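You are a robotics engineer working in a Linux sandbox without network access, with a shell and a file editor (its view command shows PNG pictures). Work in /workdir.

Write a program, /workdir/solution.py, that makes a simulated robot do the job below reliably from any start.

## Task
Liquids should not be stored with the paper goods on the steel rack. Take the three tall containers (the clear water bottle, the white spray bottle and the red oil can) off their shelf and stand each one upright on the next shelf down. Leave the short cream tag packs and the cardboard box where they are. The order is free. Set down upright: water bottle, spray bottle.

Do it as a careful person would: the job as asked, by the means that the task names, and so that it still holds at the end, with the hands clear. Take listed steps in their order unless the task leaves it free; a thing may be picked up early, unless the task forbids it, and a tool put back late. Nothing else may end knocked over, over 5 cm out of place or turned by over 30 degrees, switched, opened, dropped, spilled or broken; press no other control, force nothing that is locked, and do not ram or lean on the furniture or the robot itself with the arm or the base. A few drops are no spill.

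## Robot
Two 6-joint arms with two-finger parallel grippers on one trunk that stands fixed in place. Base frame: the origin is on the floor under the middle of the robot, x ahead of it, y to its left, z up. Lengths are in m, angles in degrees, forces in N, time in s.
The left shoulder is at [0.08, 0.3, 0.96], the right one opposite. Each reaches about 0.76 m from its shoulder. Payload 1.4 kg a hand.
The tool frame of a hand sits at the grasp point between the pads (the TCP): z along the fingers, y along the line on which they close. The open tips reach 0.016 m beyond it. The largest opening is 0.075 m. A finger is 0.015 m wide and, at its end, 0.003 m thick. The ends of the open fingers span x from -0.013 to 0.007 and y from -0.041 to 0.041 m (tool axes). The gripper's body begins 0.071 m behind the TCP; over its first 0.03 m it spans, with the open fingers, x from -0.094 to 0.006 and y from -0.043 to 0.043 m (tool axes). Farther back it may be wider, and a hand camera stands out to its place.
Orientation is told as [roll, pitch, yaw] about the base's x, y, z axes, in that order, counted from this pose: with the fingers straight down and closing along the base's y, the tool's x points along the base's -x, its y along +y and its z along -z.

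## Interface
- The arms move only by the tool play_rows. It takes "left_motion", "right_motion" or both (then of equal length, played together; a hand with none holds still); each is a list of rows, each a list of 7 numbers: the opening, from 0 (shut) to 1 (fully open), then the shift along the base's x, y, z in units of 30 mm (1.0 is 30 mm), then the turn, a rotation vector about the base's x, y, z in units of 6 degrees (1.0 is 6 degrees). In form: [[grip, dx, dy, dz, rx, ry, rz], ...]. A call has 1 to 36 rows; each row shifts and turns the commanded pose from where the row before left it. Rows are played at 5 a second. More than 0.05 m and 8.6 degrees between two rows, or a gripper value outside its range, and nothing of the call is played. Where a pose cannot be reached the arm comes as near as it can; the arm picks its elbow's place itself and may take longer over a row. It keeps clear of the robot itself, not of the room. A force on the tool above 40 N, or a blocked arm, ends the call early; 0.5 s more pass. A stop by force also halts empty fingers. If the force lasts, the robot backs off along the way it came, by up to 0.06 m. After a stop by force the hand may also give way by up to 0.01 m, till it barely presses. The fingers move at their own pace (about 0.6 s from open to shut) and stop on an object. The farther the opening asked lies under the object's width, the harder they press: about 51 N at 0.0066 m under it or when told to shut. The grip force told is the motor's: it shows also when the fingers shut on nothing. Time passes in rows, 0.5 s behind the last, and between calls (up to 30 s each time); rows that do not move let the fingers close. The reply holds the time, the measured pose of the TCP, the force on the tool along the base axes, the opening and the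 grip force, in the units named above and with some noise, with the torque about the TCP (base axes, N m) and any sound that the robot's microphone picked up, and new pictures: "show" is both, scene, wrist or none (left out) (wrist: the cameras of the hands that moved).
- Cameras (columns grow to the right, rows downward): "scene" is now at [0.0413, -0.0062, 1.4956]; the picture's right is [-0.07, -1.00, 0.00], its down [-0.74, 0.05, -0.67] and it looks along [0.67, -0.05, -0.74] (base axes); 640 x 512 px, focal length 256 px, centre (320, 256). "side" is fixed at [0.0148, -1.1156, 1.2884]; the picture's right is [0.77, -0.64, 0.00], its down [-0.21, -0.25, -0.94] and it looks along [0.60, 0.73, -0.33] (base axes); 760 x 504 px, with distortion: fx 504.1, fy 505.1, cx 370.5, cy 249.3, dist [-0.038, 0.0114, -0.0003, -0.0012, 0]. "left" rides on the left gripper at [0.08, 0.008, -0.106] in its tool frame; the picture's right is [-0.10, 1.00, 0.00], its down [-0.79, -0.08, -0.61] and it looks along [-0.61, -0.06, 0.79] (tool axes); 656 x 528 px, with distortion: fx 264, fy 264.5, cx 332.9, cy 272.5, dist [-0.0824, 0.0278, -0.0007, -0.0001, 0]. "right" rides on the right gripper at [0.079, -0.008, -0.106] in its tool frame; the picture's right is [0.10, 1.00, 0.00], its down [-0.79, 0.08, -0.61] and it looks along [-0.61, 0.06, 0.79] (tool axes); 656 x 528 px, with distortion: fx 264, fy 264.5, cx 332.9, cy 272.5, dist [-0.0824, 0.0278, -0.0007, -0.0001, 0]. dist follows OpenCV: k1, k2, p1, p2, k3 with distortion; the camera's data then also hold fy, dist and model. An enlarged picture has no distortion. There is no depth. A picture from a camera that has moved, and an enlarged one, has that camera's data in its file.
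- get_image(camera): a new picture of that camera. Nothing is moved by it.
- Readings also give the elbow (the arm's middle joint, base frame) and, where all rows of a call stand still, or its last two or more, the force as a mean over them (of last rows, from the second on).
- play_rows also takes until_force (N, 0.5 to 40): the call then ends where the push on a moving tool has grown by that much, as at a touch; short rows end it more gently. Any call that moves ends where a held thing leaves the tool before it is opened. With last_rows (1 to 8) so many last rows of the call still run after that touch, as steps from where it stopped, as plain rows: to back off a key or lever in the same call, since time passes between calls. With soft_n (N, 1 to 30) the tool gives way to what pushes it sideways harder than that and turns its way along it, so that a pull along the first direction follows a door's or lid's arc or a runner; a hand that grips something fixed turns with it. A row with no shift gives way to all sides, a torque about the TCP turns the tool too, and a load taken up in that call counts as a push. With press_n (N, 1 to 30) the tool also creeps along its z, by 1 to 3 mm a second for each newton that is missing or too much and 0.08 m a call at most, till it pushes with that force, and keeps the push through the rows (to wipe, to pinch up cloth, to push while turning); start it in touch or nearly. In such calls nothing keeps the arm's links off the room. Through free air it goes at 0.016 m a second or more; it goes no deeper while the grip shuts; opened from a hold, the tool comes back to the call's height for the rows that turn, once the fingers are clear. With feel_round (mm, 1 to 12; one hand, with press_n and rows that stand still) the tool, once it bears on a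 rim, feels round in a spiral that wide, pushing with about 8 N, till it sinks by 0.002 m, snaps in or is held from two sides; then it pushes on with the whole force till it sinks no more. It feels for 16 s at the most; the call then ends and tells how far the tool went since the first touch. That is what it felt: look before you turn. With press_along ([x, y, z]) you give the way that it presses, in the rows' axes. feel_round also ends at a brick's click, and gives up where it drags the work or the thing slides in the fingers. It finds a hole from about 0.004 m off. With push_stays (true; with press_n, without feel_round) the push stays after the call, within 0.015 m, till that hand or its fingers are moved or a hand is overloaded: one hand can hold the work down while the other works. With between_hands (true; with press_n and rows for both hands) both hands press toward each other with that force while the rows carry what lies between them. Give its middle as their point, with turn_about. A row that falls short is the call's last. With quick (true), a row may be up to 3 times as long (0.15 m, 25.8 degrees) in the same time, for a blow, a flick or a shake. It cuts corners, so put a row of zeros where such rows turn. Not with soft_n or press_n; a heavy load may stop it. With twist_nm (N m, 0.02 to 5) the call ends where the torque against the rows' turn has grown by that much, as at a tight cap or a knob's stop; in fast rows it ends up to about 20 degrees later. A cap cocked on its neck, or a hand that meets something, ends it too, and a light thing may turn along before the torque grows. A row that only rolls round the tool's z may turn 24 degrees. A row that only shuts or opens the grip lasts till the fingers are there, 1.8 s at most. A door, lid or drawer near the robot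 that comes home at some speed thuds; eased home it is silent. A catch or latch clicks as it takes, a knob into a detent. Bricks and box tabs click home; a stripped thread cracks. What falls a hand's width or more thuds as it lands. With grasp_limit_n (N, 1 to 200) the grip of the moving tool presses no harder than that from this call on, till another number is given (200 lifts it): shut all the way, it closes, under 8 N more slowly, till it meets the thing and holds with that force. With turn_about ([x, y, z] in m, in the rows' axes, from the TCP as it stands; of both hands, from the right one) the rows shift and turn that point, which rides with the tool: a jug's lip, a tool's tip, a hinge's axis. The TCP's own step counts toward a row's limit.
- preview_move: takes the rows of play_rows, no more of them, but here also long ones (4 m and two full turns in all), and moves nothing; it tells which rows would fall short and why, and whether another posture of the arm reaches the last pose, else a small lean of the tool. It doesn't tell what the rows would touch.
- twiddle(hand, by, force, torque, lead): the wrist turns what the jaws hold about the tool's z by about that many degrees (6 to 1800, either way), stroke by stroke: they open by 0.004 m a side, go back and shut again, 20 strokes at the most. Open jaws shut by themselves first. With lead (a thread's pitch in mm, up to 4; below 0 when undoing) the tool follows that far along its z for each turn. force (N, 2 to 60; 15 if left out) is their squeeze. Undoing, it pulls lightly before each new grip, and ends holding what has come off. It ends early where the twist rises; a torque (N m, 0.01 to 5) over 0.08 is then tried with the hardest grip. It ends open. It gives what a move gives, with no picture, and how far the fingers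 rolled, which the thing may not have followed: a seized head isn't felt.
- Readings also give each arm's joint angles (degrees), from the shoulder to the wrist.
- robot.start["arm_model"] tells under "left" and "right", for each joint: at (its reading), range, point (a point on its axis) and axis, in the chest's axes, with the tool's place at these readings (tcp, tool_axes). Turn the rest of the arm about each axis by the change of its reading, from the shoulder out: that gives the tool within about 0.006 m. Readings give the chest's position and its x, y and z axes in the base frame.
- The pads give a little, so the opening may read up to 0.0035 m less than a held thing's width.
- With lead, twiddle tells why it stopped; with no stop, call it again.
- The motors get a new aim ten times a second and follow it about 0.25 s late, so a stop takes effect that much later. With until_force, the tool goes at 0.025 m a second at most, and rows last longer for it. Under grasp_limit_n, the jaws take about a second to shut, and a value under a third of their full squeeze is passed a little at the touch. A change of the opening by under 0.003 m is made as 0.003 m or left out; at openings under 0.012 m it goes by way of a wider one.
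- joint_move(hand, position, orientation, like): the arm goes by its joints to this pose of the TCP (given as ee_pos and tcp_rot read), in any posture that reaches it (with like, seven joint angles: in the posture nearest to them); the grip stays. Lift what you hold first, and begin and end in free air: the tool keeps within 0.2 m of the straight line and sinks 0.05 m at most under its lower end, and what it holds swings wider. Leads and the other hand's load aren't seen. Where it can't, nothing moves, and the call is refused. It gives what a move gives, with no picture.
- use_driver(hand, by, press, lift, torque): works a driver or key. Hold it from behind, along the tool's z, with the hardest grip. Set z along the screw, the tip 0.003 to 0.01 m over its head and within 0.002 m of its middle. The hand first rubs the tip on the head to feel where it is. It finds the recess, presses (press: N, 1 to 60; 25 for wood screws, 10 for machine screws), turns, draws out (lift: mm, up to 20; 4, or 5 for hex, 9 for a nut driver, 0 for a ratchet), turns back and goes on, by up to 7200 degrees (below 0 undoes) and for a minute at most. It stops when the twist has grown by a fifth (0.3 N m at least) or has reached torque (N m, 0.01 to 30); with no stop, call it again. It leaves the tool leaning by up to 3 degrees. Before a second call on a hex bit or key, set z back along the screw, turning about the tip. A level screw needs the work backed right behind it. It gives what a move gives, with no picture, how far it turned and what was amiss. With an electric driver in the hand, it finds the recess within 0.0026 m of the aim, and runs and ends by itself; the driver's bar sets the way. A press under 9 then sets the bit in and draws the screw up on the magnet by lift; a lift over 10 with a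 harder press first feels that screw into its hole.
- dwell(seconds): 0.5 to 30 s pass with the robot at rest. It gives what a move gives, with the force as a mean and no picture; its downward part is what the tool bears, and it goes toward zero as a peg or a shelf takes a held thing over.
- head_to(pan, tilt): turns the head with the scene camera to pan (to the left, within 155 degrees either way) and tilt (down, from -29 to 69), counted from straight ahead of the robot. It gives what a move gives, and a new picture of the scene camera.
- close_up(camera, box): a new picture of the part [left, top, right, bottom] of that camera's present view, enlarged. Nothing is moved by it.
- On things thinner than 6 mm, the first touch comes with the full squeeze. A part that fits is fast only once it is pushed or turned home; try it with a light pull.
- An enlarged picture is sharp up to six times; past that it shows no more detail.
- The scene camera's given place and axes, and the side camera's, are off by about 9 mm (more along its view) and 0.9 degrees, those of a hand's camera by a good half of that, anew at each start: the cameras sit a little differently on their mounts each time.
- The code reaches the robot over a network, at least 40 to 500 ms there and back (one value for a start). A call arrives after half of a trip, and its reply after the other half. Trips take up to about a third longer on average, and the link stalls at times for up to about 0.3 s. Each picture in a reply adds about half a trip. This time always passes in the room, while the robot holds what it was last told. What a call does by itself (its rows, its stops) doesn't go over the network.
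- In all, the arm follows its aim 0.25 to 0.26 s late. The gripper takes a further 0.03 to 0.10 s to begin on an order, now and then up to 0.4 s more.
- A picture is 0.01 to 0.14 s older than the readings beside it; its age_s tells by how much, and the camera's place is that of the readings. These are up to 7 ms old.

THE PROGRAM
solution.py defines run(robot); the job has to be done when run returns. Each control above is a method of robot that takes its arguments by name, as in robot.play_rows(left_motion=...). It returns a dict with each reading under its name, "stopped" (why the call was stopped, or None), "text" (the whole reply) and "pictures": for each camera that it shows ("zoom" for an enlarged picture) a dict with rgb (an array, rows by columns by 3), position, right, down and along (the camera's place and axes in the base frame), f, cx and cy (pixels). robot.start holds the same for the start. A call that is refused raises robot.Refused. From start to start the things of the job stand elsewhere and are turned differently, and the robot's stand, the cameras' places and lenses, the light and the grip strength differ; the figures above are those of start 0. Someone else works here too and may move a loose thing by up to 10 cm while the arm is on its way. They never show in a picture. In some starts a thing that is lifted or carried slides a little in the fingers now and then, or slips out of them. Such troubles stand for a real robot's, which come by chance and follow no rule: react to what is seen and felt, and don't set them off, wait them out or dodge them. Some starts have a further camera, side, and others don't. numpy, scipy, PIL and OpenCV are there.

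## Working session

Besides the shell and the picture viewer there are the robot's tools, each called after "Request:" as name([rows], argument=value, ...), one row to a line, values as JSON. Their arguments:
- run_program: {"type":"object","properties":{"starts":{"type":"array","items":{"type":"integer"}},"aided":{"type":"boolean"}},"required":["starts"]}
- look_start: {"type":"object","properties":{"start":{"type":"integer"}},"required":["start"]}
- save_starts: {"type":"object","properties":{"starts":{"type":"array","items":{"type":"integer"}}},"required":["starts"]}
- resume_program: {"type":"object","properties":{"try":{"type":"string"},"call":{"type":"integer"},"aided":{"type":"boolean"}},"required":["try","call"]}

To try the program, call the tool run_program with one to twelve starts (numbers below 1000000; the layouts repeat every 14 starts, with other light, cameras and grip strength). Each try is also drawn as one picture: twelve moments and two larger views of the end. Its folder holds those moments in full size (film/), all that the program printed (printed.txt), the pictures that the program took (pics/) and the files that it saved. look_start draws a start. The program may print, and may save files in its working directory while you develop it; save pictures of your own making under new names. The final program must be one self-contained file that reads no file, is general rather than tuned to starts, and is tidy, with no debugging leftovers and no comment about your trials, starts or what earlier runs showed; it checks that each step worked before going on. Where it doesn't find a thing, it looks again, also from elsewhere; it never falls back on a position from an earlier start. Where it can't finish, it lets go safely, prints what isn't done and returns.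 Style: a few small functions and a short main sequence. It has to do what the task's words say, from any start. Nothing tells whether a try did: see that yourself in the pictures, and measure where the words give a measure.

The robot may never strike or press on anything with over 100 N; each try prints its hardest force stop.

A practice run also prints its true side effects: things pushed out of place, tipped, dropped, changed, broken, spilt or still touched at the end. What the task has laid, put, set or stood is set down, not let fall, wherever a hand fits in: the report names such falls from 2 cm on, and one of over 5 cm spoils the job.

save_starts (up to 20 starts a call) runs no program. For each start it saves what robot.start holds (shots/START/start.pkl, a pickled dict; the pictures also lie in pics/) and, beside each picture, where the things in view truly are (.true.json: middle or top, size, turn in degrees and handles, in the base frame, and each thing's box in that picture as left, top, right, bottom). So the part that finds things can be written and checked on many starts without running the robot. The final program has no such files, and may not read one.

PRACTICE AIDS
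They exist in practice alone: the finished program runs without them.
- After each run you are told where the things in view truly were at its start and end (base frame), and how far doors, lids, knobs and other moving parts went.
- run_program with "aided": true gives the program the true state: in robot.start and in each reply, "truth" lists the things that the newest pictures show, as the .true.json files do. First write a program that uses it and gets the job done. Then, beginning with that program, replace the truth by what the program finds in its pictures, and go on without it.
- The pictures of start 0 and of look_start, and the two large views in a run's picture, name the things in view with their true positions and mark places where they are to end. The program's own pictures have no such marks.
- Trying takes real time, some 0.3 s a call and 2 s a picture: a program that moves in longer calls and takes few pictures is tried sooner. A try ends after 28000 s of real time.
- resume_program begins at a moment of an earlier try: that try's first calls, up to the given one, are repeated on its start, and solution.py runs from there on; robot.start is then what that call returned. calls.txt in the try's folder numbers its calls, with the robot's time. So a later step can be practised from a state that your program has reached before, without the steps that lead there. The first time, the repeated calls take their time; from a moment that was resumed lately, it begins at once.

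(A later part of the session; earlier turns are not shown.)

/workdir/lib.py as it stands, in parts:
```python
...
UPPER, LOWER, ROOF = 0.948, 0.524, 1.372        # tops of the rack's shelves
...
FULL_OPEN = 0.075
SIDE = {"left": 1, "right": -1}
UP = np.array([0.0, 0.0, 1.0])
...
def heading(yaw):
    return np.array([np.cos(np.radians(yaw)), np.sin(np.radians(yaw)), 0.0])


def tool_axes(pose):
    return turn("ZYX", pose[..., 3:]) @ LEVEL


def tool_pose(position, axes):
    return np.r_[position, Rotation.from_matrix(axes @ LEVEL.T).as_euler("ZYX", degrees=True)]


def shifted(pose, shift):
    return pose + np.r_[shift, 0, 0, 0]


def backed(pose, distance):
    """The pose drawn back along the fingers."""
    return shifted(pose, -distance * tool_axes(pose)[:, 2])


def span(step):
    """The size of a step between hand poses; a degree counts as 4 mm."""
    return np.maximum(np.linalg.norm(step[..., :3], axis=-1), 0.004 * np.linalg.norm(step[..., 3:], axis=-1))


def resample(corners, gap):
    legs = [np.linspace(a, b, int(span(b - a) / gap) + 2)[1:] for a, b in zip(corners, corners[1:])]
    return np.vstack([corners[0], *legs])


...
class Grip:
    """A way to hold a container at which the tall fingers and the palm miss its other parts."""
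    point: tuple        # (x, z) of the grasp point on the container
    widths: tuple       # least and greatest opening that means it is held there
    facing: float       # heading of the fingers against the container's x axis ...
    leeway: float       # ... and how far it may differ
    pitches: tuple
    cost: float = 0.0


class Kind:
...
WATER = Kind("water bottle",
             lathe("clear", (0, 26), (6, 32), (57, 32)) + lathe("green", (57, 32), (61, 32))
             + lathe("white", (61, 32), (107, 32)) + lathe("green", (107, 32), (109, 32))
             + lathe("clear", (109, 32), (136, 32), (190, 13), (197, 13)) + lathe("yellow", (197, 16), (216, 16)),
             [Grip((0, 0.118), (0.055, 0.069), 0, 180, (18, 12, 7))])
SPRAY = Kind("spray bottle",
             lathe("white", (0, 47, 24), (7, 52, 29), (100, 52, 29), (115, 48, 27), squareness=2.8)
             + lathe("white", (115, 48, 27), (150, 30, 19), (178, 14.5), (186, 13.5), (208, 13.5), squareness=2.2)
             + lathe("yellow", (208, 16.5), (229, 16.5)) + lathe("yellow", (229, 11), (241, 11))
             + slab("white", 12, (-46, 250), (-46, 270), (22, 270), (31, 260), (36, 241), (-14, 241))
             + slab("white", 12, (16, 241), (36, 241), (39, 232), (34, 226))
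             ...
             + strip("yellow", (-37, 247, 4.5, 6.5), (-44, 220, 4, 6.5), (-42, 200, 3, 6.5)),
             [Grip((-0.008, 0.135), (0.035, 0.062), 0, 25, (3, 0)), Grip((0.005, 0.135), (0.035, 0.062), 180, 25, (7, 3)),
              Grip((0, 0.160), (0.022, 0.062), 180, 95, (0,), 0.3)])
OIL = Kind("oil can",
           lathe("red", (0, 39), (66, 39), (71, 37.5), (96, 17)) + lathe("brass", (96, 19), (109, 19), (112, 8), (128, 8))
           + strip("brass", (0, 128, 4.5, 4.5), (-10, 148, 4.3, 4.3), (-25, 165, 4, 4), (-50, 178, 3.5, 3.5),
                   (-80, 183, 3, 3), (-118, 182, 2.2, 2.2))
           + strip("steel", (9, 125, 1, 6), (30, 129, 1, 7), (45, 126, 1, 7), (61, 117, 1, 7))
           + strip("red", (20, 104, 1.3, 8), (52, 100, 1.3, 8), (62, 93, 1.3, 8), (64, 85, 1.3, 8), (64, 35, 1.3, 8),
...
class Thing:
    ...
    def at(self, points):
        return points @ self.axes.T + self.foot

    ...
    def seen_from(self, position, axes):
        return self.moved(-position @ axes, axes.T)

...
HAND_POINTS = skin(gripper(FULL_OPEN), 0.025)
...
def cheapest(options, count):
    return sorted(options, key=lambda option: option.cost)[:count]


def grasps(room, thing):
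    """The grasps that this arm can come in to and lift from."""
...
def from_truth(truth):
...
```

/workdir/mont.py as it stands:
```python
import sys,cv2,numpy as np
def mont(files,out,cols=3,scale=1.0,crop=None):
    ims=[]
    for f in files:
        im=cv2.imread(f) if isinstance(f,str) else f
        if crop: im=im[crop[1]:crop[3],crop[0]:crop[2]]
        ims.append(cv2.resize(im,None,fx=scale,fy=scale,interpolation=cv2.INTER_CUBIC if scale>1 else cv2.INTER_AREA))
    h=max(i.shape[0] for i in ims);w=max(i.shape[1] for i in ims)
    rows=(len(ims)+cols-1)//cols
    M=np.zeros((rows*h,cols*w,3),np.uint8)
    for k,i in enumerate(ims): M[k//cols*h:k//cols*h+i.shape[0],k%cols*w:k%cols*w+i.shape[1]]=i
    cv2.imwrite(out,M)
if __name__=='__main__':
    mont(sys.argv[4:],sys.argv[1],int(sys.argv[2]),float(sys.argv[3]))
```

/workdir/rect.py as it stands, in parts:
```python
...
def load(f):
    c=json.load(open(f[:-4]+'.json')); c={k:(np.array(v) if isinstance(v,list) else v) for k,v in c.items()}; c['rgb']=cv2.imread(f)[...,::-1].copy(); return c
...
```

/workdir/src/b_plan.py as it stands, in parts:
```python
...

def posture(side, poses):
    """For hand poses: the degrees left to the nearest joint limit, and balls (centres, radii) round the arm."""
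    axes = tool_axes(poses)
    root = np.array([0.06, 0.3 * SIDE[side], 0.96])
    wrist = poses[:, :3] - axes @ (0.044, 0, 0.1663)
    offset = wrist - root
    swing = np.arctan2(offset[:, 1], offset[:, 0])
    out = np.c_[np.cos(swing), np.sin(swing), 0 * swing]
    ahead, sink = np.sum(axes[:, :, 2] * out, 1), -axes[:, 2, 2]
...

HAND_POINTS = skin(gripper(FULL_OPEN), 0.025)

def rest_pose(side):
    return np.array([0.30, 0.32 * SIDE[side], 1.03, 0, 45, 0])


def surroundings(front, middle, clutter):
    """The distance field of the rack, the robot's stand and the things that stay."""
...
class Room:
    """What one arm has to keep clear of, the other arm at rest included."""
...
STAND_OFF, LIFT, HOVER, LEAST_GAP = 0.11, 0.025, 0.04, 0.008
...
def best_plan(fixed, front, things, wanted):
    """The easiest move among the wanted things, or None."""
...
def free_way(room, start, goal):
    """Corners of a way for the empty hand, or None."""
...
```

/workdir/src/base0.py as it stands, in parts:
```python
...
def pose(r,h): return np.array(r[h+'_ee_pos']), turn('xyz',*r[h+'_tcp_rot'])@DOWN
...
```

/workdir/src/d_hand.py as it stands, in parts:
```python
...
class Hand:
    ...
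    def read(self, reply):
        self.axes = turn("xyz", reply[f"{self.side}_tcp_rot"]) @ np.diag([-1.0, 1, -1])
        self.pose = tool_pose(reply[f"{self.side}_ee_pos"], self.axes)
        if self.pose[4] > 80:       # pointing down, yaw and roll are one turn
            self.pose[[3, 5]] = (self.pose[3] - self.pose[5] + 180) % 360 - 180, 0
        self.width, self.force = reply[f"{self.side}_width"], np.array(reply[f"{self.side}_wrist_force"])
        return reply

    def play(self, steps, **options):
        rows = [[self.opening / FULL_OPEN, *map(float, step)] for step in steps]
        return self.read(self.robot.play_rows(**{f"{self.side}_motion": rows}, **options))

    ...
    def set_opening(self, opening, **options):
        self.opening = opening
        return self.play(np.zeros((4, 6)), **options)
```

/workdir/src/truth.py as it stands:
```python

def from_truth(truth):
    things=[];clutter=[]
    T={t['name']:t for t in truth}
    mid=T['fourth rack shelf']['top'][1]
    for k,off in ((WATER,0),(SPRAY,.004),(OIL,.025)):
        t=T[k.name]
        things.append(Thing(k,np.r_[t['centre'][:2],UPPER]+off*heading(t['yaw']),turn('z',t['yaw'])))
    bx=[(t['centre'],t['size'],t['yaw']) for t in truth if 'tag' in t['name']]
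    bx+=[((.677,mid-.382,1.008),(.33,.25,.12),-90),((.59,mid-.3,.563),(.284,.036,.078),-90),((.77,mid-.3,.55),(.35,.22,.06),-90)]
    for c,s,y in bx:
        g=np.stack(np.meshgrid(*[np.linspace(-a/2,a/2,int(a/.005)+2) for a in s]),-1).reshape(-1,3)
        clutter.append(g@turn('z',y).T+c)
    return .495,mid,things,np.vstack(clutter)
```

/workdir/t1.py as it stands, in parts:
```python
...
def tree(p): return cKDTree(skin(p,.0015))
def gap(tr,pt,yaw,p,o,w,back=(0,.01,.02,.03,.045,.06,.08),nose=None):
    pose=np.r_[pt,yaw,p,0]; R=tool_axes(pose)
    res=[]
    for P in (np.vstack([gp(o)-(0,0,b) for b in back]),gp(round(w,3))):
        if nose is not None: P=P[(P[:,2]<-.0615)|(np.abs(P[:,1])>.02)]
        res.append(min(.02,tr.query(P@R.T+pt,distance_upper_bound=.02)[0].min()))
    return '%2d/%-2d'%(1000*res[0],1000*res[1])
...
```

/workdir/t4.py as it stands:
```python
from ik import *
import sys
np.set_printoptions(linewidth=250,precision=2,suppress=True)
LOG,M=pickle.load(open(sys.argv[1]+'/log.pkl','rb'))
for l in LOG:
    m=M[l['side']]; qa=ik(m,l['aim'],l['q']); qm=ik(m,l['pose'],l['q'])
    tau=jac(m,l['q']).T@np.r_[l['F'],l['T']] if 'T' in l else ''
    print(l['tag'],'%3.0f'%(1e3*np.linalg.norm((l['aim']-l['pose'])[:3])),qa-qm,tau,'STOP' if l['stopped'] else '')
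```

```bash
cd /workdir; python3 t4.py runs/012_start5; python3 - <<'E'
import re
s=open('src/b_plan.py').read()
old=s[s.index('def posture('):s.index('HAND_POINTS')]
new='''class Arm:
    """The arm's posture for each of some hand poses."""

    def __init__(self, side, poses):
        self.side, self.position, self.axes = side, poses[:, :3], tool_axes(poses)
        root = np.array([0.06, 0.3 * SIDE[side], 0.96])
        self.wrist = self.position - self.axes @ (0.044, 0, 0.1663)
        swing = np.arctan2(self.wrist[:, 1] - root[1], self.wrist[:, 0] - root[0])
        out = np.c_[np.cos(swing), np.sin(swing), 0 * swing]
        ahead, sink = np.sum(self.axes[:, :, 2] * out, 1), -self.axes[:, 2, 2]
        dip = np.arctan2(sink, ahead)
        self.link = out * np.cos(dip)[:, None] - UP * np.sin(dip)[:, None]
        self.top = out * np.sin(dip)[:, None] + UP * np.cos(dip)[:, None]
        self.shoulder, self.hinge = root + 0.02 * out, self.wrist - 0.074 * self.link
        self.across = np.c_[-out[:, 1], out[:, 0], 0 * swing]
        far, high = np.sum((self.hinge - self.shoulder) * out, 1), (self.hinge - self.shoulder)[:, 2]
        reach = np.hypot(far, high)
        lift = np.arctan2(far, high) - np.arccos(np.clip((0.264**2 + reach**2 - 0.2522**2) / (0.528 * reach), -1, 1))
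        self.elbow = self.shoulder + 0.264 * (out * np.sin(lift)[:, None] + UP * np.cos(lift)[:, None])
        forearm = np.arctan2(far - 0.264 * np.sin(lift), high - 0.264 * np.cos(lift)) % (2 * np.pi) + 0.240
        self.hinge_angle = np.degrees(dip - forearm) + 90
        self.spare = np.min([103 - np.abs(np.degrees(lift) - 15), 175 - np.degrees(forearm - lift), (0.513 - reach) * 500,
                             88 - np.degrees(np.arccos(np.clip(np.hypot(ahead, sink), 0, 1))),
                             118 - np.degrees(np.arccos(np.clip(-np.sum(self.axes[:, :, 0] * self.top, 1), -1, 1)))], axis=0)

    def balls(self):
        """Centres and radii of balls that enclose the forearm, the wrist and the hand camera."""
        balls = [(self.elbow + share * (self.hinge - self.elbow) + 0.02 * (1 - share) * UP, 0.055 - 0.015 * share)
                 for share in np.linspace(0, 1, 6)]
        balls += [(self.wrist - 0.037 * self.link, 0.036), (self.wrist, 0.032)]
        balls += [(self.wrist + rise * self.top + ahead * self.link, 0.03) for rise in (0.04, 0.062) for ahead in (0.012, -0.02)]
        balls += [(self.position + self.axes @ centre, radius) for *centre, radius in (
            (-0.044, 0, -0.11, 0.032), (-0.044, 0, -0.14, 0.03), (0.0, 0, -0.12, 0.009), (0.025, 0, -0.12, 0.009),
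            (0.05, 0, -0.12, 0.009), (0.086, 0.008 * SIDE[self.side], -0.115, 0.019))]
        return np.stack([centre for centre, _ in balls], 1), np.array([radius for _, radius in balls])

    def joints(self):
        """Point, axis and stiffness (N m a radian) of the joints that a load bends, from the hand inward."""
        return ((self.wrist, self.axes[:, :, 2], 10), (self.wrist, self.top, 10), (self.hinge, self.across, 10),
                (self.elbow, self.across, 80), (self.shoulder, self.across, 80))

    def lead(self, joint, weight, centre):
        """The angle by which a joint's aim has to lead it to bear a weight at `centre` (tool axes)."""
        point, axis, stiffness = joint
        lever = self.position + self.axes @ centre - point
        return weight * (lever[:, 1] * axis[:, 0] - lever[:, 0] * axis[:, 1]) / stiffness

    def aims(self, weight, centre):
        """The positions and turns to command so that the loaded hand comes to rest at the poses."""
        position, turns = self.position, Rotation.from_matrix(self.axes)
        for joint in self.joints():
            bend = Rotation.from_rotvec(joint[1] * self.lead(joint, weight, centre)[:, None])
            position, turns = joint[0] + bend.apply(position - joint[0]), bend * turns
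        return position, turns


def posture(side, poses):
    arm = Arm(side, poses)
    return (np.minimum(arm.spare, 88 - np.abs(arm.hinge_angle)), *arm.balls())


'''
open('src/b_plan.py','w').write(s.replace(old,new))
E
cat src/a_geom.py src/b_plan.py src/truth.py > lib.py
cat > src/e6.py <<'E'
import pickle
np.set_printoptions(linewidth=250,precision=3,suppress=True)
LOG=[]
class H(Hand):
    def __init__(s,robot,side):
        super().__init__(robot,side); s.ap=s.pose[:3].copy(); s.aR=Rotation.from_matrix(s.axes); s.tag=''; s.W=0; s.c=np.zeros(3); s.name=''
    def rows(s,poses,W,**o):
        p,R=Arm(s.side,poses).aims(W,s.c)
        P=np.vstack([s.ap,p]); RR=Rotation.concatenate([s.aR,R])
        r=s.play(np.c_[np.diff(P,axis=0)/.03,(RR[1:]*RR[:-1].inv()).as_rotvec(degrees=True)/6],**o)
        s.ap,s.aR=p[-1],R[-1]
        aim=tool_pose(s.ap,s.aR.as_matrix())
        t=[t for t in r.get('truth',[]) if t['name']==s.name]
        LOG.append(dict(tag=s.tag,side=s.side,aim=aim,goal=poses[-1],pose=s.pose.copy(),q=r[s.side+'_joint angles'],stopped=r['stopped'],w=s.width,c=s.c,name=s.name,truth=t))
        print(s.tag,s.pose,'err',np.round((s.pose-poses[-1])*[1e3,1e3,1e3,1,1,1],1),'w%.4f'%s.width,t and (np.round((t[0]['centre']-s.pose[:3])*1e3),t[0]['tilt']),r['stopped'])
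        if r['stopped']:
            p,R=Arm(s.side,s.pose[None]).aims(s.W,s.c); s.ap,s.aR=p[0],R[0]
        return r['stopped']
    def path(s,corners,pace):
        path = resample(np.array([s.pose, *corners]), 0.003)
        marks = np.r_[0, np.cumsum(span(np.diff(path, axis=0)))]
        time = np.linspace(0, 1, min(30,int(1.25 * marks[-1] / pace) + 3))
        speed = np.minimum(1, 5 * np.minimum(time, 1 - time))
        progress = np.r_[0, np.cumsum(speed[1:] + speed[:-1])]
        return np.array([np.interp(marks[-1] * progress / progress[-1], marks, column) for column in path.T]).T[1:]
    def move(s,*corners,pace=.03,**o):
        return s.rows(s.path(corners,pace),s.W,**o)
def run(robot):
    hands={s:H(robot,s) for s in SIDE}
    for h in hands.values(): h.move(rest_pose(h.side))
    r=robot.head_to(pan=0,tilt=46); names={t['name'] for t in r['truth']}
    front,mid,things,cl=from_truth(r['truth']+[t for t in robot.start['truth'] if t['name'] not in names])
    F=surroundings(front,mid,cl)
    for kind,W,cz in ((SPRAY,7,.085),(WATER,4.5,.085),(OIL,3,.045)):
        th=[t for t in things if t.kind is kind]
        p=best_plan(F,front,things,th); things.remove(th[0])
        h=hands[p.side]; room=Room(p.side,F,tuple(things+th)); g=p.grasp; sg=SIDE[p.side]; h.name=kind.name; h.tag='free'
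        print(kind.name,p.side,g)
        h.move(*free_way(room,h.pose,backed(g,STAND_OFF))[1:],pace=.035)
        h.move(backed(g,.05),pace=.015); h.move(g,pace=.012); h.set_opening(0)
        h.c=p.thing.seen_from(g[:3],tool_axes(g)).at(np.array([0,0,cz])); h.W=W
        up=shifted(g,UP*.035)
        st=np.array([.40,.1*sg,1.10,-70*sg,g[4],0])
        way=h.path([up,shifted(up,(.45-g[0],0,0)),st],.02)
        h.tag='out'
        h.rows(np.vstack([[h.pose]*6,way]),np.r_[np.linspace(0,W,7)[1:],[W]*len(way)],show='wrist')
        h.tag='load'
        def go(x,y,z,yaw,dp=0): return h.move(np.array([x,y*sg,z,yaw*sg,g[4]+dp,0]),pace=.02,show='wrist')
        for a in ((.4,.1,1.15,-70),(.4,.1,1.05,-70),(.4,.1,1.05,-70,8),(.4,.1,1.05,-70,0),(.4,.0,1.05,-80),(.4,-.1,1.05,-85),(.4,-.1,.95,-85),(.4,-.1,.85,-85,8),(.4,-.05,.8,-80,8),(.4,-.05,.9,-80),(.4,.05,1.1,-70),(.4,.05,1.1,-62),(.4,.05,1.1,-54),(.4,.05,1.1,-46),(.4,.05,1.1,-38),(.4,.05,1.1,-30)):
            if go(*a): break
        go(.4,.1,1.1,-70)
        way=h.path([shifted(up,(.45-g[0],0,0)),up,shifted(g,UP*.01)],.02); h.tag='back'
        h.rows(np.vstack([way,[g]*6]),np.r_[[W]*len(way),np.linspace(W,0,7)[1:]],show='wrist'); h.W=0; h.tag='free'
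        h.set_opening(.075); h.move(backed(g,STAND_OFF),pace=.015,show='wrist'); things+=th
        h.move(*free_way(room,h.pose,rest_pose(p.side))[1:],pace=.035)
        pickle.dump((LOG,robot.start['arm_model']),open('log.pkl','wb'))
E
cat lib.py src/d_hand.py src/e6.py > solution.py
```

```text
hold  54 [-0.03 -1.65 -1.79 -7.07 -0.45 -0.26] [-0.09 -0.22  0.01 -0.16 -0.04 -0.02] STOP
hold  44 [-0.06 -1.43 -1.47 -5.72 -0.64 -0.27] [ 0.04 -0.25 -0.24 -0.2  -0.1  -0.01] STOP
open  34 [0.06 0.6  1.07 5.29 0.29 0.07] [0.05 0.83 0.34 0.06 0.09 0.02] 
open  34 [0.1  0.6  1.13 5.21 0.4  0.17] [-0.55  0.91  0.6   0.19  0.33 -0.02] 
```

Request:
run_program(starts=[5], aided=true)

```text
start 5: the program crashed; ended at 29 s after 10 calls; force stops 0; side effects: spray is still touched; picture: runs/013_start5/film.png
truly, at the start (base frame, m): water bottle middle [0.669, 0.084, 1.054], turned 123.0 degrees; fourth rack shelf top [0.715, -0.15, 0.524], turned -90.0 degrees; spray bottle middle [0.602, -0.02, 1.083], turned 164.0 degrees; oil can middle [0.584, -0.129, 1.041], turned -179.0 degrees; small tag pack middle [0.58, 0.308, 0.966], turned -4.0 degrees; extra large tag pack middle [0.58, -0.287, 0.966], turned 3.0 degrees; small tag pack middle [0.58, 0.223, 0.966], turned -3.0 degrees
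truly, at the end (base frame, m): water bottle middle [0.669, 0.084, 1.054], turned 123.0 degrees; fourth rack shelf top [0.715, -0.15, 0.524], turned -90.0 degrees; spray bottle middle [0.435, -0.054, 1.073], turned -107.0 degrees; oil can middle [0.584, -0.129, 1.041], turned -179.0 degrees; spray bottle trigger middle [0.412, -0.01, 1.156], turned to -0.0 degrees (shut 0.0, open 20.0); small tag pack middle [0.58, 0.308, 0.966], turned -4.0 degrees; small tag pack middle [0.58, 0.223, 0.966], turned -3.0 degrees; duct tape middle [0.576, 0.036, 1.396], turned -77.0 degrees; lid middle [0.669, 0.084, 1.158], turned 123.0 degrees; extra large tag pack middle [0.58, -0.287, 0.966], turned 3.0 degrees; duct tape middle [0.575, 0.171, 1.396], turned -84.0 degrees
truly, parts that move: spray bottle trigger turns from 0 (shut) to 20 (open) degrees: -0 at the start, -0 to -0 on the way, -0 at the end
 [ 0.299  0.32   1.029  0.043 45.7    0.102] err [-0.8 -0.5 -0.7  0.   0.7  0.1] w0.0750 [] None
 [ 0.3   -0.32   1.031 -0.2   45.4    0.   ] err [ 0.1  0.3  0.7 -0.2  0.4  0. ] w0.0750 [] None
spray bottle right [  0.593  -0.018   1.083 -16.      7.      0.   ]
free [  0.487   0.009   1.097 -15.992   7.399   0.117] err [-1.4 -3.2  0.5  0.   0.4  0.1] w0.0750 (array([115., -29., -14.]), 0) None
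free [  0.542  -0.005   1.09  -16.199   7.3     0.013] err [-3.3 -1.   1.3 -0.2  0.3  0. ] w0.0750 (array([ 60., -15.,  -7.]), 0) None
free [  0.59   -0.017   1.085 -16.282   7.094   0.286] err [-3.   0.1  2.5 -0.3  0.1  0.3] w0.0750 (array([12., -3., -2.]), 0) None
out [  0.557  -0.031   1.176 -18.205   1.459   7.459] err [157.3  69.2  75.8 -88.2  -5.5   7.5] w0.0239 (array([ 29.,  -0., -91.]), 7) stopped in row 13 (right hand): the held thing left the tool; the commanded pose is now the measured one
load [  0.395  -0.081   1.157  72.198   3.677 -21.604] err [ -4.9  18.9   6.7   2.2  -3.3 -21.6] w0.0239 (array([ 40.,  27., -84.]), 23) None
Traceback (most recent call last):
  File "solution.py", line 536, in run
    if go(*a): break
       ~~^^^^
  File "solution.py", line 534, in go
    def go(x,y,z,yaw,dp=0): return h.move(np.array([x,y*sg,z,yaw*sg,g[4]+dp,0]),pace=.02,show='wrist')
                                   ~~~~~~^^^^^^^^^^^^^^^^^^^^^^^^^^^^^^^^^^^^^^^^^^^^^^^^^^^^^^^^^^^^^
  File "solution.py", line 513, in move
    return s.rows(s.path(corners,pace),s.W,**o)
           ~~~~~~^^^^^^^^^^^^^^^^^^^^^^^^^^^^^^
  File "solution.py", line 496, in rows
    r=s.play(np.c_[np.diff(P,axis=0)/.03,(RR[1:]*RR[:-1].inv()).as_rotvec(degrees=True)/6],**o)
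  File "solution.py", line 464, in play
    return self.read(self.robot.play_rows(**{f"{self.side}_motion": rows}, **options))
                     ~~~~~~~~~~~~~~~~~~~~^^^^^^^^^^^^^^^^^^^^^^^^^^^^^^^^^^^^^^^^^^^^
Refused: row 1 steps farther than a row can; nothing moved
```

```bash
cd /workdir; python3 - <<'E'
import pickle,cv2,numpy as np
from mont import mont
ims=[]
for run,name in (('005_start4','water bottle'),('005_start5','water bottle'),('005_start5','oil can')):
    L=pickle.load(open(f'runs/{run}/log.pkl','rb')) if run!='005_start4' else None
    if L is None:
        for n in (15,19,21,24,26,40):
            ims.append(cv2.imread(f'runs/{run}/pics/{n:03d}_left.png')[60:420,180:500])
        continue
    S=[l for l in L if l.get('name')==name and l['tag'].split()[0] in('shut','lift','carry','down')]
    for l in S:
        im=np.ascontiguousarray(l['pic']['rgb'][60:420,180:500,::-1]); cv2.putText(im,l['tag'][:6],(5,20),0,.6,(0,255,255),2); ims.append(im)
mont(ims,'v/slide.png',6,1.0)
E
```

```text
(no output)
```

View /workdir/v/slide.png

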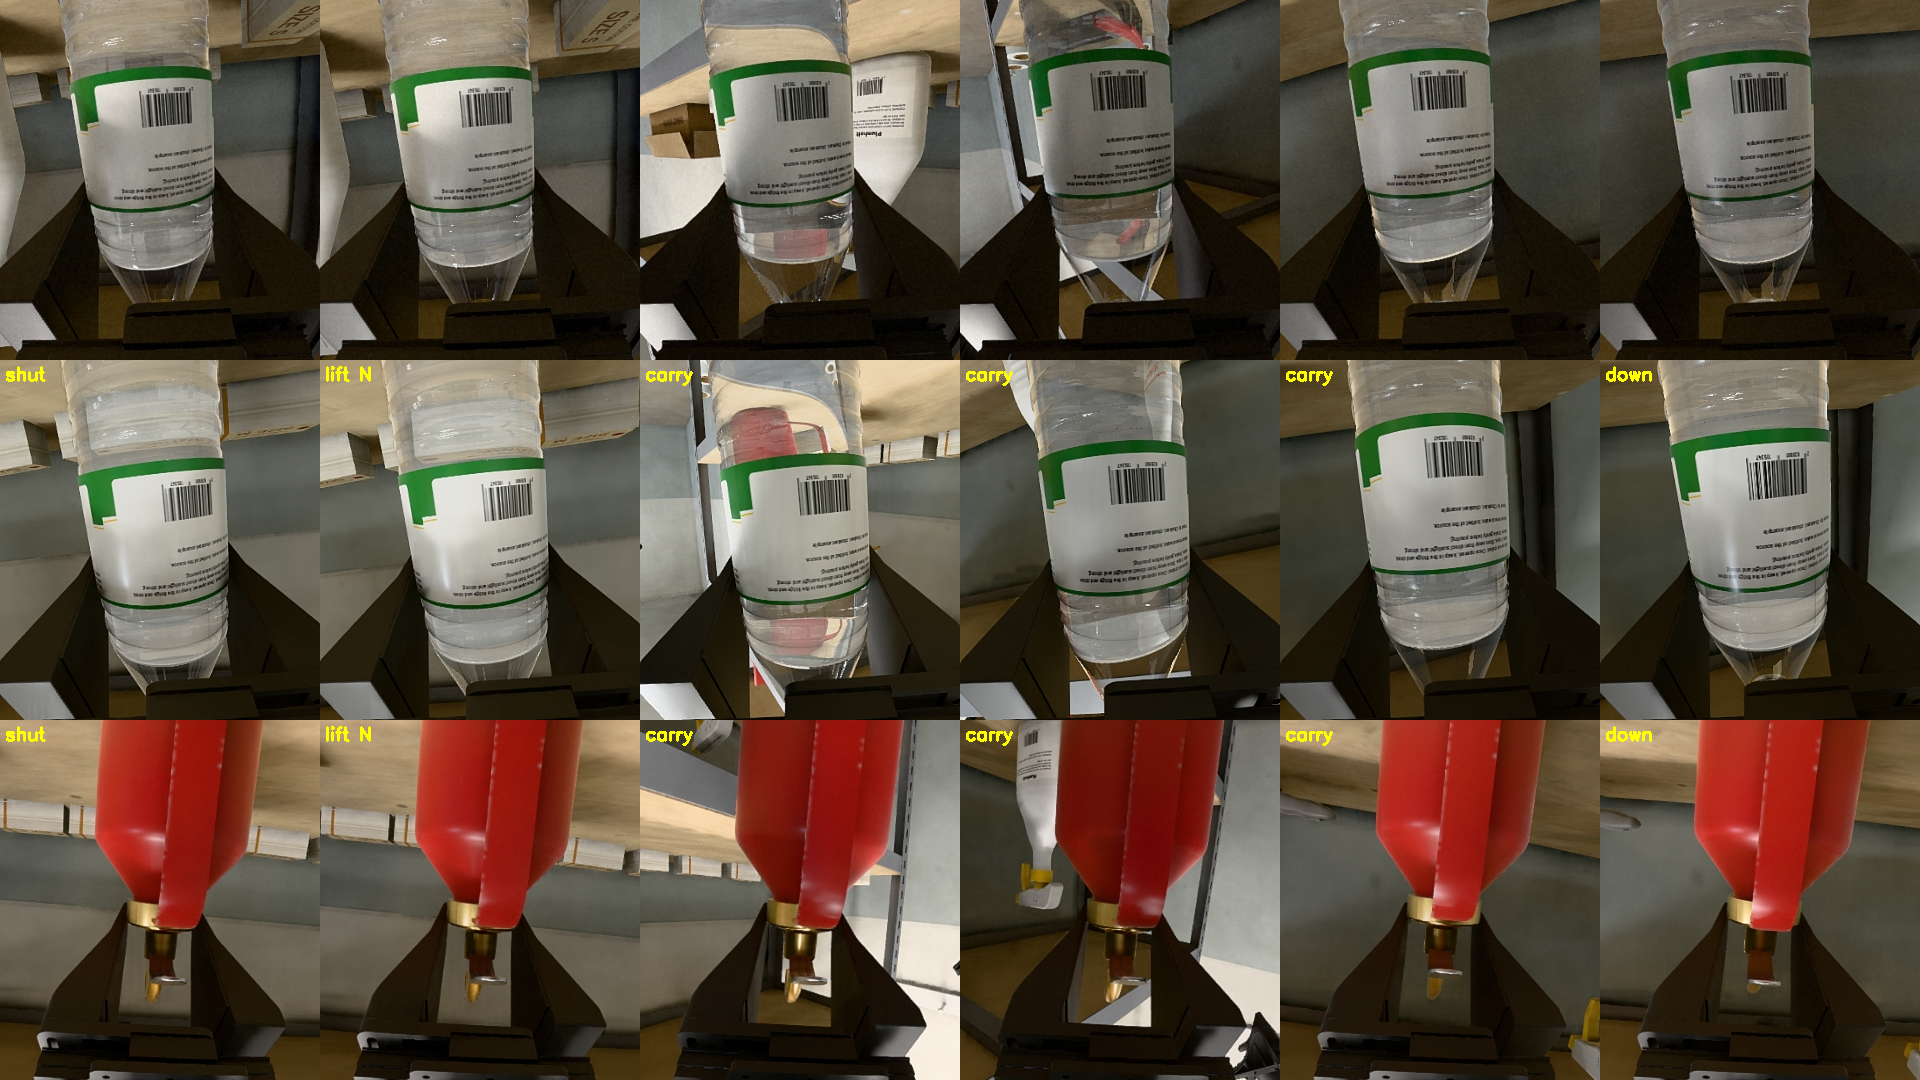

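```bash
cd /workdir; cat t1.py; ls v | head -80
```

```text
from lib import *
import functools
np.set_printoptions(linewidth=250,precision=3,suppress=True)
@functools.cache
def gp(o): return skin(gripper(o),.003)
def tree(p): return cKDTree(skin(p,.0015))
def gap(tr,pt,yaw,p,o,w,back=(0,.01,.02,.03,.045,.06,.08),nose=None):
    pose=np.r_[pt,yaw,p,0]; R=tool_axes(pose)
    res=[]
    for P in (np.vstack([gp(o)-(0,0,b) for b in back]),gp(round(w,3))):
        if nose is not None: P=P[(P[:,2]<-.0615)|(np.abs(P[:,1])>.02)]
        res.append(min(.02,tr.query(P@R.T+pt,distance_upper_bound=.02)[0].min()))
    return '%2d/%-2d'%(1000*res[0],1000*res[1])
if __name__=='__main__':
  sl=tree(SPRAY.pieces[-5:]); trig=tree(SPRAY.pieces[-2:])
  print('spray rel     ',' '.join('%4d '%y for y in range(0,181,10)))
  for z,a,b in ((.186,.0135,.0135),(.172,.018,.0155),(.16,.0245,.0175),(.148,.031,.0195),(.125,.043,.025)):
    for dep in (-.004,):
      for p in (-8,0,8):
        print('z %.3f p %3d '%(z,p),' '.join(gap(sl,UP*z+dep*heading(y),y,p,.075 if z<.18 else .06,2*np.hypot(a*heading(y)[1],b*heading(y)[0])) for y in range(0,181,10)))
  ol=tree(OIL.pieces[6:])
  print('oil cap rel   ',' '.join('%4d '%y for y in range(140,181,5)))
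  for z in (.104,.107):
    for dep in (0,-.005):
      for p in (15,20,25,30):
        print('z %.3f dep %.3f p %3d '%(z,dep,p),' '.join(gap(ol,UP*z+dep*heading(y),y,p,.075,.038) for y in range(140,181,5)))
a.png
b.png
c.png
carry5.pkl
slide.png
```

```bash
cd /workdir; sed -i '1a from scipy.spatial import cKDTree' t1.py; cat > t5.py <<'E'
from t1 import *
sl=tree(SPRAY.pieces[-5:])
A=[0,5,10,20,40,50,60,70,80,90,100,110,120,130,140,150,160,170,175,180]
print('spray rel            ',' '.join('%4d '%y for y in A))
for z in (.182,.189):
  for o in (.05,.075):
    for p in (-20,-10,0,6):
      print('z %.3f o %.3f p %3d '%(z,o,p),' '.join(gap(sl,UP*z-.003*heading(y),y,p,o,.027) for y in A))
al=tree(SPRAY.pieces)
print('body')
A=[0,5,10,15,20,160,165,170,175,180]
print('spray rel               ',' '.join('%4d '%y for y in A))
for z in (.08,.09,.1):
  for dep in (0,-.01):
    for p in (12,16,20):
      print('z %.3f dep %.3f p %3d '%(z,dep,p),' '.join(gap(al,UP*z+dep*heading(y),y,p,.075,.058)[:2]+'/'+gap(sl,UP*z+dep*heading(y),y,p,.075,.058)[3:] for y in A))
E
python3 t5.py
```

```text
spray rel                0     5    10    20    40    50    60    70    80    90   100   110   120   130   140   150   160   170   175   180 
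z 0.182 o 0.050 p -20  19/8  16/4  12/1   5/0   0/0   0/0   0/6   1/12  5/16  8/19 10/20 11/19 13/17 15/16 19/16 19/16 18/16 19/16 20/16 20/16
z 0.182 o 0.050 p -10  18/8  15/4  11/1   4/0   0/0   0/0   0/5   0/11  4/15  7/18  9/16 11/12 11/10 12/8  12/7  12/8  11/8  13/8  15/7  17/8 
z 0.182 o 0.050 p   0   6/4   5/1   5/0   0/0   0/0   0/0   0/4   0/10  3/14  6/14  8/9   5/5   4/2   5/0   5/0   4/0   4/0   8/0  11/0  14/3 
z 0.182 o 0.050 p   6   0/0   0/0   0/0   0/0   0/0   0/0   0/2   0/8   2/13  6/10  4/5   1/1   0/0   1/0   1/0   0/0   2/0   8/0  11/0  14/3 
z 0.182 o 0.075 p -20  20/8  20/4  20/1  17/0   5/0   1/0   0/6   0/12  0/16  0/19  3/20  5/19  9/17 13/16 19/16 20/16 20/16 20/16 20/16 20/16
z 0.182 o 0.075 p -10  18/8  18/4  18/1  15/0   5/0   0/0   0/5   0/11  0/15  0/18  2/16  6/12 10/10 14/8  17/7  17/8  19/8  20/8  20/7  20/8 
z 0.182 o 0.075 p   0   6/4   5/1   5/0   6/0   2/0   0/0   0/4   0/10  0/14  0/14  1/9   5/5  10/2  12/0  11/0  12/0  15/0  20/0  20/0  20/3 
z 0.182 o 0.075 p   6   0/0   0/0   0/0   0/0   0/0   0/0   0/2   0/8   0/13  0/10  0/5   5/1   9/0   8/0   7/0   9/0  14/0  19/0  20/0  20/3 
z 0.189 o 0.050 p -20  19/8  15/4  12/1   4/0   0/0   0/0   0/6   1/11  4/15  7/18  9/16  9/13 10/11 12/10 13/9  12/10 12/10 13/9  15/9  17/9 
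z 0.189 o 0.050 p -10  17/8  14/3  10/0   4/0   0/0   0/0   0/5   0/10  4/15  7/15  8/11  6/7   6/4   7/2   7/2   6/3   6/3   9/2  11/2  14/4 
z 0.189 o 0.050 p   0   6/4   5/0   5/0   0/0   0/0   0/0   0/3   0/9   3/14  6/10  3/5   0/1   0/0   1/0   1/0   0/0   1/0   8/0  11/0  14/2 
z 0.189 o 0.050 p   6   0/0   0/0   0/0   0/0   0/0   0/0   0/1   0/7   2/11  3/7   0/2   0/0   0/0   0/0   0/0   0/0   1/0   7/0  11/0  14/3 
z 0.189 o 0.075 p -20  20/8  20/4  20/1  17/0   5/0   0/0   0/6   0/11  0/15  0/18  0/16  1/13  4/11 10/10 17/9  17/10 19/10 20/9  20/9  20/9 
z 0.189 o 0.075 p -10  17/8  17/3  17/0  13/0   4/0   0/0   0/5   0/10  0/15  0/15  0/11  0/7   5/4  10/2  12/2  13/3  16/3  20/2  20/2  20/4 
z 0.189 o 0.075 p   0   6/4   5/0   5/0   6/0   0/0   0/0   0/3   0/9   0/14  0/10  0/5   0/1   5/0   8/0   7/0   9/0  14/0  20/0  20/0  20/2 
z 0.189 o 0.075 p   6   0/0   0/0   0/0   0/0   0/0   0/0   0/1   0/7   0/11  0/7   0/2   1/0   5/0   5/0   4/0   9/0  14/0  20/0  20/0  20/3 
body
spray rel                   0     5    10    15    20   160   165   170   175   180 
z 0.080 dep 0.000 p  12   7/13  7/13  6/13  4/13  2/14  2/20  4/20  6/20  6/20  7/20
z 0.080 dep 0.000 p  16   6/8   6/8   6/8   4/8   2/9   2/20  4/20  6/20  6/20  6/20
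z 0.080 dep 0.000 p  20   3/3   3/3   3/3   3/3   2/3   2/20  4/20  4/20  4/20  4/20
z 0.080 dep -0.010 p  12   8/16  7/16  6/16  4/16  2/17  2/20  4/20  6/20  7/20  8/20
z 0.080 dep -0.010 p  16   8/11  7/11  6/11  4/11  2/11  2/20  4/20  6/20  7/20  8/20
z 0.080 dep -0.010 p  20   6/6   6/6   6/6   4/6   2/7   2/20  4/20  6/20  7/20  8/20
z 0.090 dep 0.000 p  12   3/4   3/3   4/4   4/4   2/4   2/20  4/20  6/20  7/20  8/20
z 0.090 dep 0.000 p  16   0/0   0/0   0/0   0/0   0/0   2/20  4/20  6/20  7/20  8/20
z 0.090 dep 0.000 p  20   0/0   0/0   0/0   0/0   0/0   2/20  4/20  6/20  7/20  8/20
z 0.090 dep -0.010 p  12   8/9   7/9   6/9   4/10  2/10  2/20  4/20  6/20  7/20  8/20
z 0.090 dep -0.010 p  16   1/1   1/1   2/2   2/2   2/2   2/20  4/20  6/20  7/20  8/20
z 0.090 dep -0.010 p  20   0/0   0/0   0/0   0/0   0/0   2/20  4/20  6/20  7/20  8/20
z 0.100 dep 0.000 p  12   0/0   0/0   0/0   0/0   0/0   2/20  4/20  6/20  7/20  8/20
z 0.100 dep 0.000 p  16   0/0   0/0   0/0   0/0   0/0   2/17  4/17  6/17  7/18  8/18
z 0.100 dep 0.000 p  20   0/0   0/0   0/0   0/0   0/0   2/12  4/12  6/12  7/13  8/13
z 0.100 dep -0.010 p  12   6/6   6/6   6/6   4/7   2/8   2/20  4/20  6/20  7/20  8/20
z 0.100 dep -0.010 p  16   0/0   0/0   0/0   0/0   0/0   2/20  4/20  6/20  7/20  8/20
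z 0.100 dep -0.010 p  20   0/0   0/0   0/0   0/0   0/0   2/16  4/16  6/16  7/16  8/16
```

```bash
cd /workdir; python3 - <<'E'
s=open('src/a_geom.py').read()
s=s.replace('''    pitches: tuple
    cost: float = 0.0
''','''    pitches: tuple
    cost: float = 0.0
    opening: float = FULL_OPEN
''')
s=s.replace('''[Grip((-0.008, 0.135), (0.035, 0.062), 0, 25, (3, 0)), Grip((0.005, 0.135), (0.035, 0.062), 180, 25, (7, 3)),
              Grip((0, 0.160), (0.022, 0.062), 180, 95, (0,), 0.3)])''','''[Grip((0, 0.186), (0.021, 0.036), 180, 93, (-10, -5), opening=0.052),
              Grip((-0.004, 0.186), (0.021, 0.036), 0, 3, (-10, -5), 0.3, opening=0.052)])''')
s=s.replace('[Grip((0, 0.118), (0.055, 0.069), 0, 180, (18, 12, 7))])','[Grip((0, 0.104), (0.055, 0.069), 0, 180, (18, 14)), Grip((0, 0.118), (0.055, 0.069), 0, 180, (18, 12, 7), 0.5)])')
open('src/a_geom.py','w').write(s)
E
cat src/a_geom.py src/b_plan.py src/truth.py > lib.py
(python3 t2.py 0 1 2 3 4 5 6 > o1.txt &  python3 t2.py 7 8 9 10 11 12 13 > o2.txt; wait); cat o1.txt o2.txt
```

```text
start 0 field 0.3
  water bottle left  cost 1.2 z0.104 [ 0.72  0.18 -1.   18.  ] gap 37 carry 21 tilt 4 -> [  0.625  -0.06  -15.   ] ways 59 41 1.9s
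   NONE [('spray bottle', array([0.656, 0.026, 0.948]), np.float64(9.0)), ('oil can', array([ 0.651, -0.12 ,  0.948]), np.float64(0.0))]
start 1 field 0.3
  water bottle left  cost 0.8 z0.104 [ 0.567  0.147 -2.    18.   ] gap 65 carry 21 tilt 7 -> [  0.625  -0.06  -15.   ] ways 65 41 2.6s
   NONE [('spray bottle', array([0.712, 0.109, 0.948]), np.float64(29.000000000000004)), ('oil can', array([ 0.598, -0.106,  0.948]), np.float64(-77.0))]
start 2 field 0.2
  water bottle left  cost 0.9 z0.104 [ 0.632  0.206 -2.    18.   ] gap 37 carry 21 tilt 5 -> [  0.625  -0.06  -15.   ] ways 63 41 3.0s
  oil can      right cost 2.0 z0.105 [ 0.629 -0.071 14.    28.   ] gap 39 carry 21 tilt 2 -> [  0.595  -0.21  -15.   ] ways 44 41 1.7s
   NONE [('spray bottle', array([0.587, 0.054, 0.948]), np.float64(-128.0))]
start 3 field 0.3
  water bottle left  cost 0.8 z0.104 [ 0.593  0.158 -3.    18.   ] gap 51 carry 21 tilt 4 -> [ 0.625 -0.03   0.   ] ways 65 40 2.9s
   NONE [('spray bottle', array([0.699, 0.031, 0.948]), np.float64(-104.0)), ('oil can', array([ 0.658, -0.136,  0.948]), np.float64(-10.999999999999998))]
start 4 field 0.3
  water bottle left  cost 0.9 z0.104 [ 0.572  0.178 -3.    18.   ] gap 63 carry 21 tilt 5 -> [  0.625  -0.06  -15.   ] ways 65 41 2.8s
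   NONE [('spray bottle', array([0.635, 0.022, 0.948]), np.float64(88.0)), ('oil can', array([ 0.609, -0.121,  0.948]), np.float64(-2.0))]
start 5 field 0.2
  oil can      right cost 1.0 z0.105 [ 0.556 -0.129  1.    28.   ] gap 43 carry 21 tilt 6 -> [0.595 0.03  0.   ] ways 46 41 2.9s
  water bottle left  cost 1.2 z0.104 [  0.669   0.084 -21.     18.   ] gap 36 carry 21 tilt 13 -> [ 0.655  0.27  15.   ] ways 64 38 1.8s
   NONE [('spray bottle', array([ 0.598, -0.019,  0.948]), np.float64(164.0))]
start 6 field 0.2
  water bottle left  cost 1.5 z0.104 [  0.694   0.177 -29.     18.   ] gap 30 carry 21 tilt 1 -> [  0.625  -0.06  -15.   ] ways 45 41 2.9s
   NONE [('spray bottle', array([0.564, 0.111, 0.948]), np.float64(148.0)), ('oil can', array([ 0.629, -0.06 ,  0.948]), np.float64(-17.0))]
start 7 field 0.3
  water bottle left  cost 0.8 z0.104 [ 0.527  0.14   1.    18.   ] gap 47 carry 21 tilt 6 -> [  0.625  -0.06  -15.   ] ways 63 41 2.7s
   NONE [('spray bottle', array([0.638, 0.13 , 0.948]), np.float64(173.0)), ('oil can', array([ 0.618, -0.048,  0.948]), np.float64(3.0000000000000004))]
start 8 field 0.3
  water bottle right cost 0.8 z0.104 [ 0.563  0.094 12.    18.   ] gap 63 carry 21 tilt 5 -> [0.625 0.03  0.   ] ways 65 40 2.7s
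   NONE [('spray bottle', array([ 0.679, -0.04 ,  0.948]), np.float64(-64.0)), ('oil can', array([ 0.604, -0.176,  0.948]), np.float64(7.0))]
start 9 field 0.3
  water bottle left  cost 0.8 z0.104 [ 0.544  0.154  2.    18.   ] gap 68 carry 21 tilt 4 -> [  0.625  -0.06  -30.   ] ways 63 44 2.7s
  oil can      right cost 1.4 z0.105 [ 0.603 -0.162  2.    28.   ] gap 56 carry 21 tilt 8 -> [ 0.595 -0.27  15.   ] ways 46 41 2.7s
  spray bottle left  cost 5.6 z0.186 [  0.65    0.031 -54.     -5.   ] gap 65 carry 21 tilt 21 -> [ 0.655  0.09  30.   ] ways 30 13 1.6s
start 10 field 0.2
  oil can      left  cost 0.9 z0.105 [ 0.548  0.025 -9.    28.   ] gap 58 carry 21 tilt 6 -> [0.595 0.03  0.   ] ways 44 40 2.8s
  water bottle left  cost 1.2 z0.104 [ 0.686  0.326  8.    18.   ] gap 37 carry 21 tilt 9 -> [ 0.655  0.24  15.   ] ways 65 36 1.9s
   NONE [('spray bottle', array([0.626, 0.148, 0.948]), np.float64(3.0000000000000004))]
start 11 field 0.2
  water bottle left  cost 2.4 z0.104 [ 0.707  0.054 -8.    14.   ] gap 23 carry 21 tilt 4 -> [  0.595  -0.09  -15.   ] ways 56 38 1.7s
   NONE [('spray bottle', array([ 0.644, -0.119,  0.948]), np.float64(-15.999999999999996)), ('oil can', array([ 0.649, -0.247,  0.948]), np.float64(13.000000000000002))]
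start 12 field 0.3
  water bottle left  cost 0.8 z0.104 [ 0.548  0.212  1.    18.   ] gap 71 carry 21 tilt 2 -> [ 0.625 -0.03   0.   ] ways 64 40 2.6s
  oil can      right cost 1.6 z0.105 [ 0.577 -0.093 22.    28.   ] gap 60 carry 21 tilt 2 -> [  0.595  -0.18  -15.   ] ways 46 41 1.5s
   NONE [('spray bottle', array([0.581, 0.042, 0.948]), np.float64(9.999999999999998))]
start 13 field 0.2
  oil can      right cost 1.1 z0.105 [ 0.687 -0.134 20.    20.   ] gap 36 carry 21 tilt 3 -> [ 0.625 -0.06  15.   ] ways 42 41 2.7s
  water bottle left  cost 5.5 z0.118 [  0.694   0.124 -42.     12.   ] gap 11 carry 12 tilt 12 -> [ 0.625  0.15  45.   ] ways 45 40 2.0s
   NONE [('spray bottle', array([0.596, 0.065, 0.948]), np.float64(77.0))]
```

```bash
cd /workdir; cat > t6.py <<'E'
from lib import *
import json
np.set_printoptions(linewidth=250,precision=2,suppress=True)
front,mid,things,cl=from_truth(json.load(open(f'shots/5/pics/000_scene.true.json'))['things'])
F=surroundings(front,mid,cl); room=Room('left',F,())
for h,ps in ((.186,(-10,-5,0,5)),(.135,(0,5)),(.085,(14,18)),(.18,(10,15)),(.16,(20,24))):
  for p in ps:
    P=np.array([(x,y,LOWER+h+dz,yaw,p,0) for x,y,yaw,dz in product(np.arange(.56,.70,.02),np.arange(-.3,.4,.03),range(-75,76,15),(0,.03))])
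    a=Arm('left',P); c,r=a.balls()
    hp=HAND_POINTS@a.axes.transpose(0,2,1)+P[:,None,:3]
    gap=np.minimum((room.gap(c)-r).min(1),room.gap(hp).min(1)).reshape(-1,2).min(1)
    lead=np.degrees(a.lead(a.joints()[2],7,np.array([.1,0,0])))
    sp=np.minimum(a.spare,88-np.abs(a.hinge_angle+lead)).reshape(-1,2).min(1)
    sc=np.minimum(gap,.008+.003*sp)
    o=np.argsort(-sc)[:4]
    print('h',h,'p',p,'n>10mm',(sc>.01).sum(),'n>20',(sc>.02).sum(),[(P[2*i][[0,1,3]].round(2).tolist(),int(gap[i]*1000),int(sp[i])) for i in o])
E
python3 t6.py
```

```text
h 0.186 p -10 n>10mm 69 n>20 25 [([0.64, -0.09, -30.0], 54, 5), ([0.66, -0.06, -30.0], 53, 5), ([0.62, -0.09, -15.0], 38, 5), ([0.64, -0.03, 0.0], 42, 5)]
h 0.186 p -5 n>10mm 237 n>20 148 [([0.64, -0.03, 0.0], 43, 11), ([0.62, -0.09, -15.0], 48, 11), ([0.66, -0.0, 0.0], 40, 10), ([0.68, 0.03, 0.0], 40, 11)]
h 0.186 p 0 n>10mm 493 n>20 357 [([0.58, -0.03, 15.0], 59, 17), ([0.58, -0.12, -15.0], 59, 15), ([0.58, -0.09, 0.0], 54, 16), ([0.56, -0.09, 0.0], 52, 14)]
h 0.186 p 5 n>10mm 627 n>20 99 [([0.56, -0.09, 0.0], 63, 24), ([0.56, -0.12, -15.0], 63, 19), ([0.56, -0.06, 0.0], 63, 17), ([0.56, -0.06, 15.0], 57, 21)]
h 0.135 p 0 n>10mm 370 n>20 258 [([0.56, 0.03, 30.0], 44, 13), ([0.58, -0.0, 15.0], 37, 11), ([0.58, -0.09, -15.0], 37, 9), ([0.58, -0.06, 0.0], 34, 12)]
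h 0.135 p 5 n>10mm 572 n>20 451 [([0.56, -0.0, 15.0], 60, 18), ([0.56, 0.06, 30.0], 55, 16), ([0.56, 0.09, 30.0], 55, 17), ([0.56, 0.03, 30.0], 55, 14)]
h 0.085 p 14 n>10mm 169 n>20 114 [([0.56, -0.03, 0.0], 56, 22), ([0.56, 0.06, 15.0], 56, 24), ([0.56, -0.0, 15.0], 56, 22), ([0.56, 0.09, 15.0], 56, 18)]
h 0.085 p 18 n>10mm 683 n>20 611 [([0.56, -0.03, 0.0], 62, 24), ([0.56, 0.12, 15.0], 62, 19), ([0.56, 0.06, 15.0], 62, 29), ([0.56, 0.09, 15.0], 62, 25)]
h 0.18 p 10 n>10mm 166 n>20 81 [([0.56, -0.06, 0.0], 57, 27), ([0.56, -0.09, 0.0], 57, 26), ([0.56, -0.12, 0.0], 57, 16), ([0.56, -0.03, 0.0], 54, 21)]
h 0.18 p 15 n>10mm 110 n>20 62 [([0.56, -0.12, 0.0], 38, 16), ([0.56, -0.12, -15.0], 38, 28), ([0.56, -0.09, 0.0], 38, 27), ([0.56, -0.09, -15.0], 38, 30)]
h 0.16 p 20 n>10mm 129 n>20 54 [([0.56, -0.03, 0.0], 34, 39), ([0.56, -0.0, 0.0], 34, 33), ([0.56, -0.06, 0.0], 34, 33), ([0.56, -0.09, 0.0], 34, 22)]
h 0.16 p 24 n>10mm 43 n>20 11 [([0.56, -0.03, 0.0], 24, 41), ([0.56, -0.0, 0.0], 24, 41), ([0.56, -0.12, 0.0], 24, 10), ([0.56, -0.06, 0.0], 24, 31)]
```

```bash
cd /workdir; python3 - <<'E'
s=open('src/e6.py').read()
s=s.replace("p=best_plan(F,front,things,th); things.remove(th[0])","p=cheapest([o for sd in SIDE for o in grasps(Room(sd,F,tuple(things)),th[0])],1)[0]; things.remove(th[0])")
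s=s.replace("h.move(backed(g,.05),pace=.015); h.move(g,pace=.012); h.set_opening(0)","h.set_opening(p.grip.opening); h.move(backed(g,.05),pace=.015,show='wrist'); h.move(g,pace=.012,show='wrist'); h.set_opening(0); h.tag='shut'; h.move(h.pose,show='wrist')")
s=s.replace("progress / progress[-1], marks, column) for column in path.T]).T[1:]","progress / progress[-1], marks, column) for column in path.T]).T[1:]")
s=s.replace("for a in ((.4,.1,1.15,-70),","for a in ((.4,.1,1.15,-70),(.4,.1,1.1,-70),")
s=s.replace("st=np.array([.40,.1*sg,1.10,","st=np.array([.40,.1*sg,1.15,")
s=s.replace("        if r['stopped']:\n","        if o.get('show'): LOG[-1]['pic']=r['pictures'][s.side]\n        pickle.dump((LOG,s.robot.start['arm_model']),open('log.pkl','wb'))\n        if r['stopped']:\n")
open('src/e6.py','w').write(s)
E
cat lib.py src/d_hand.py src/e6.py > solution.py
```

```text
(no output)
```

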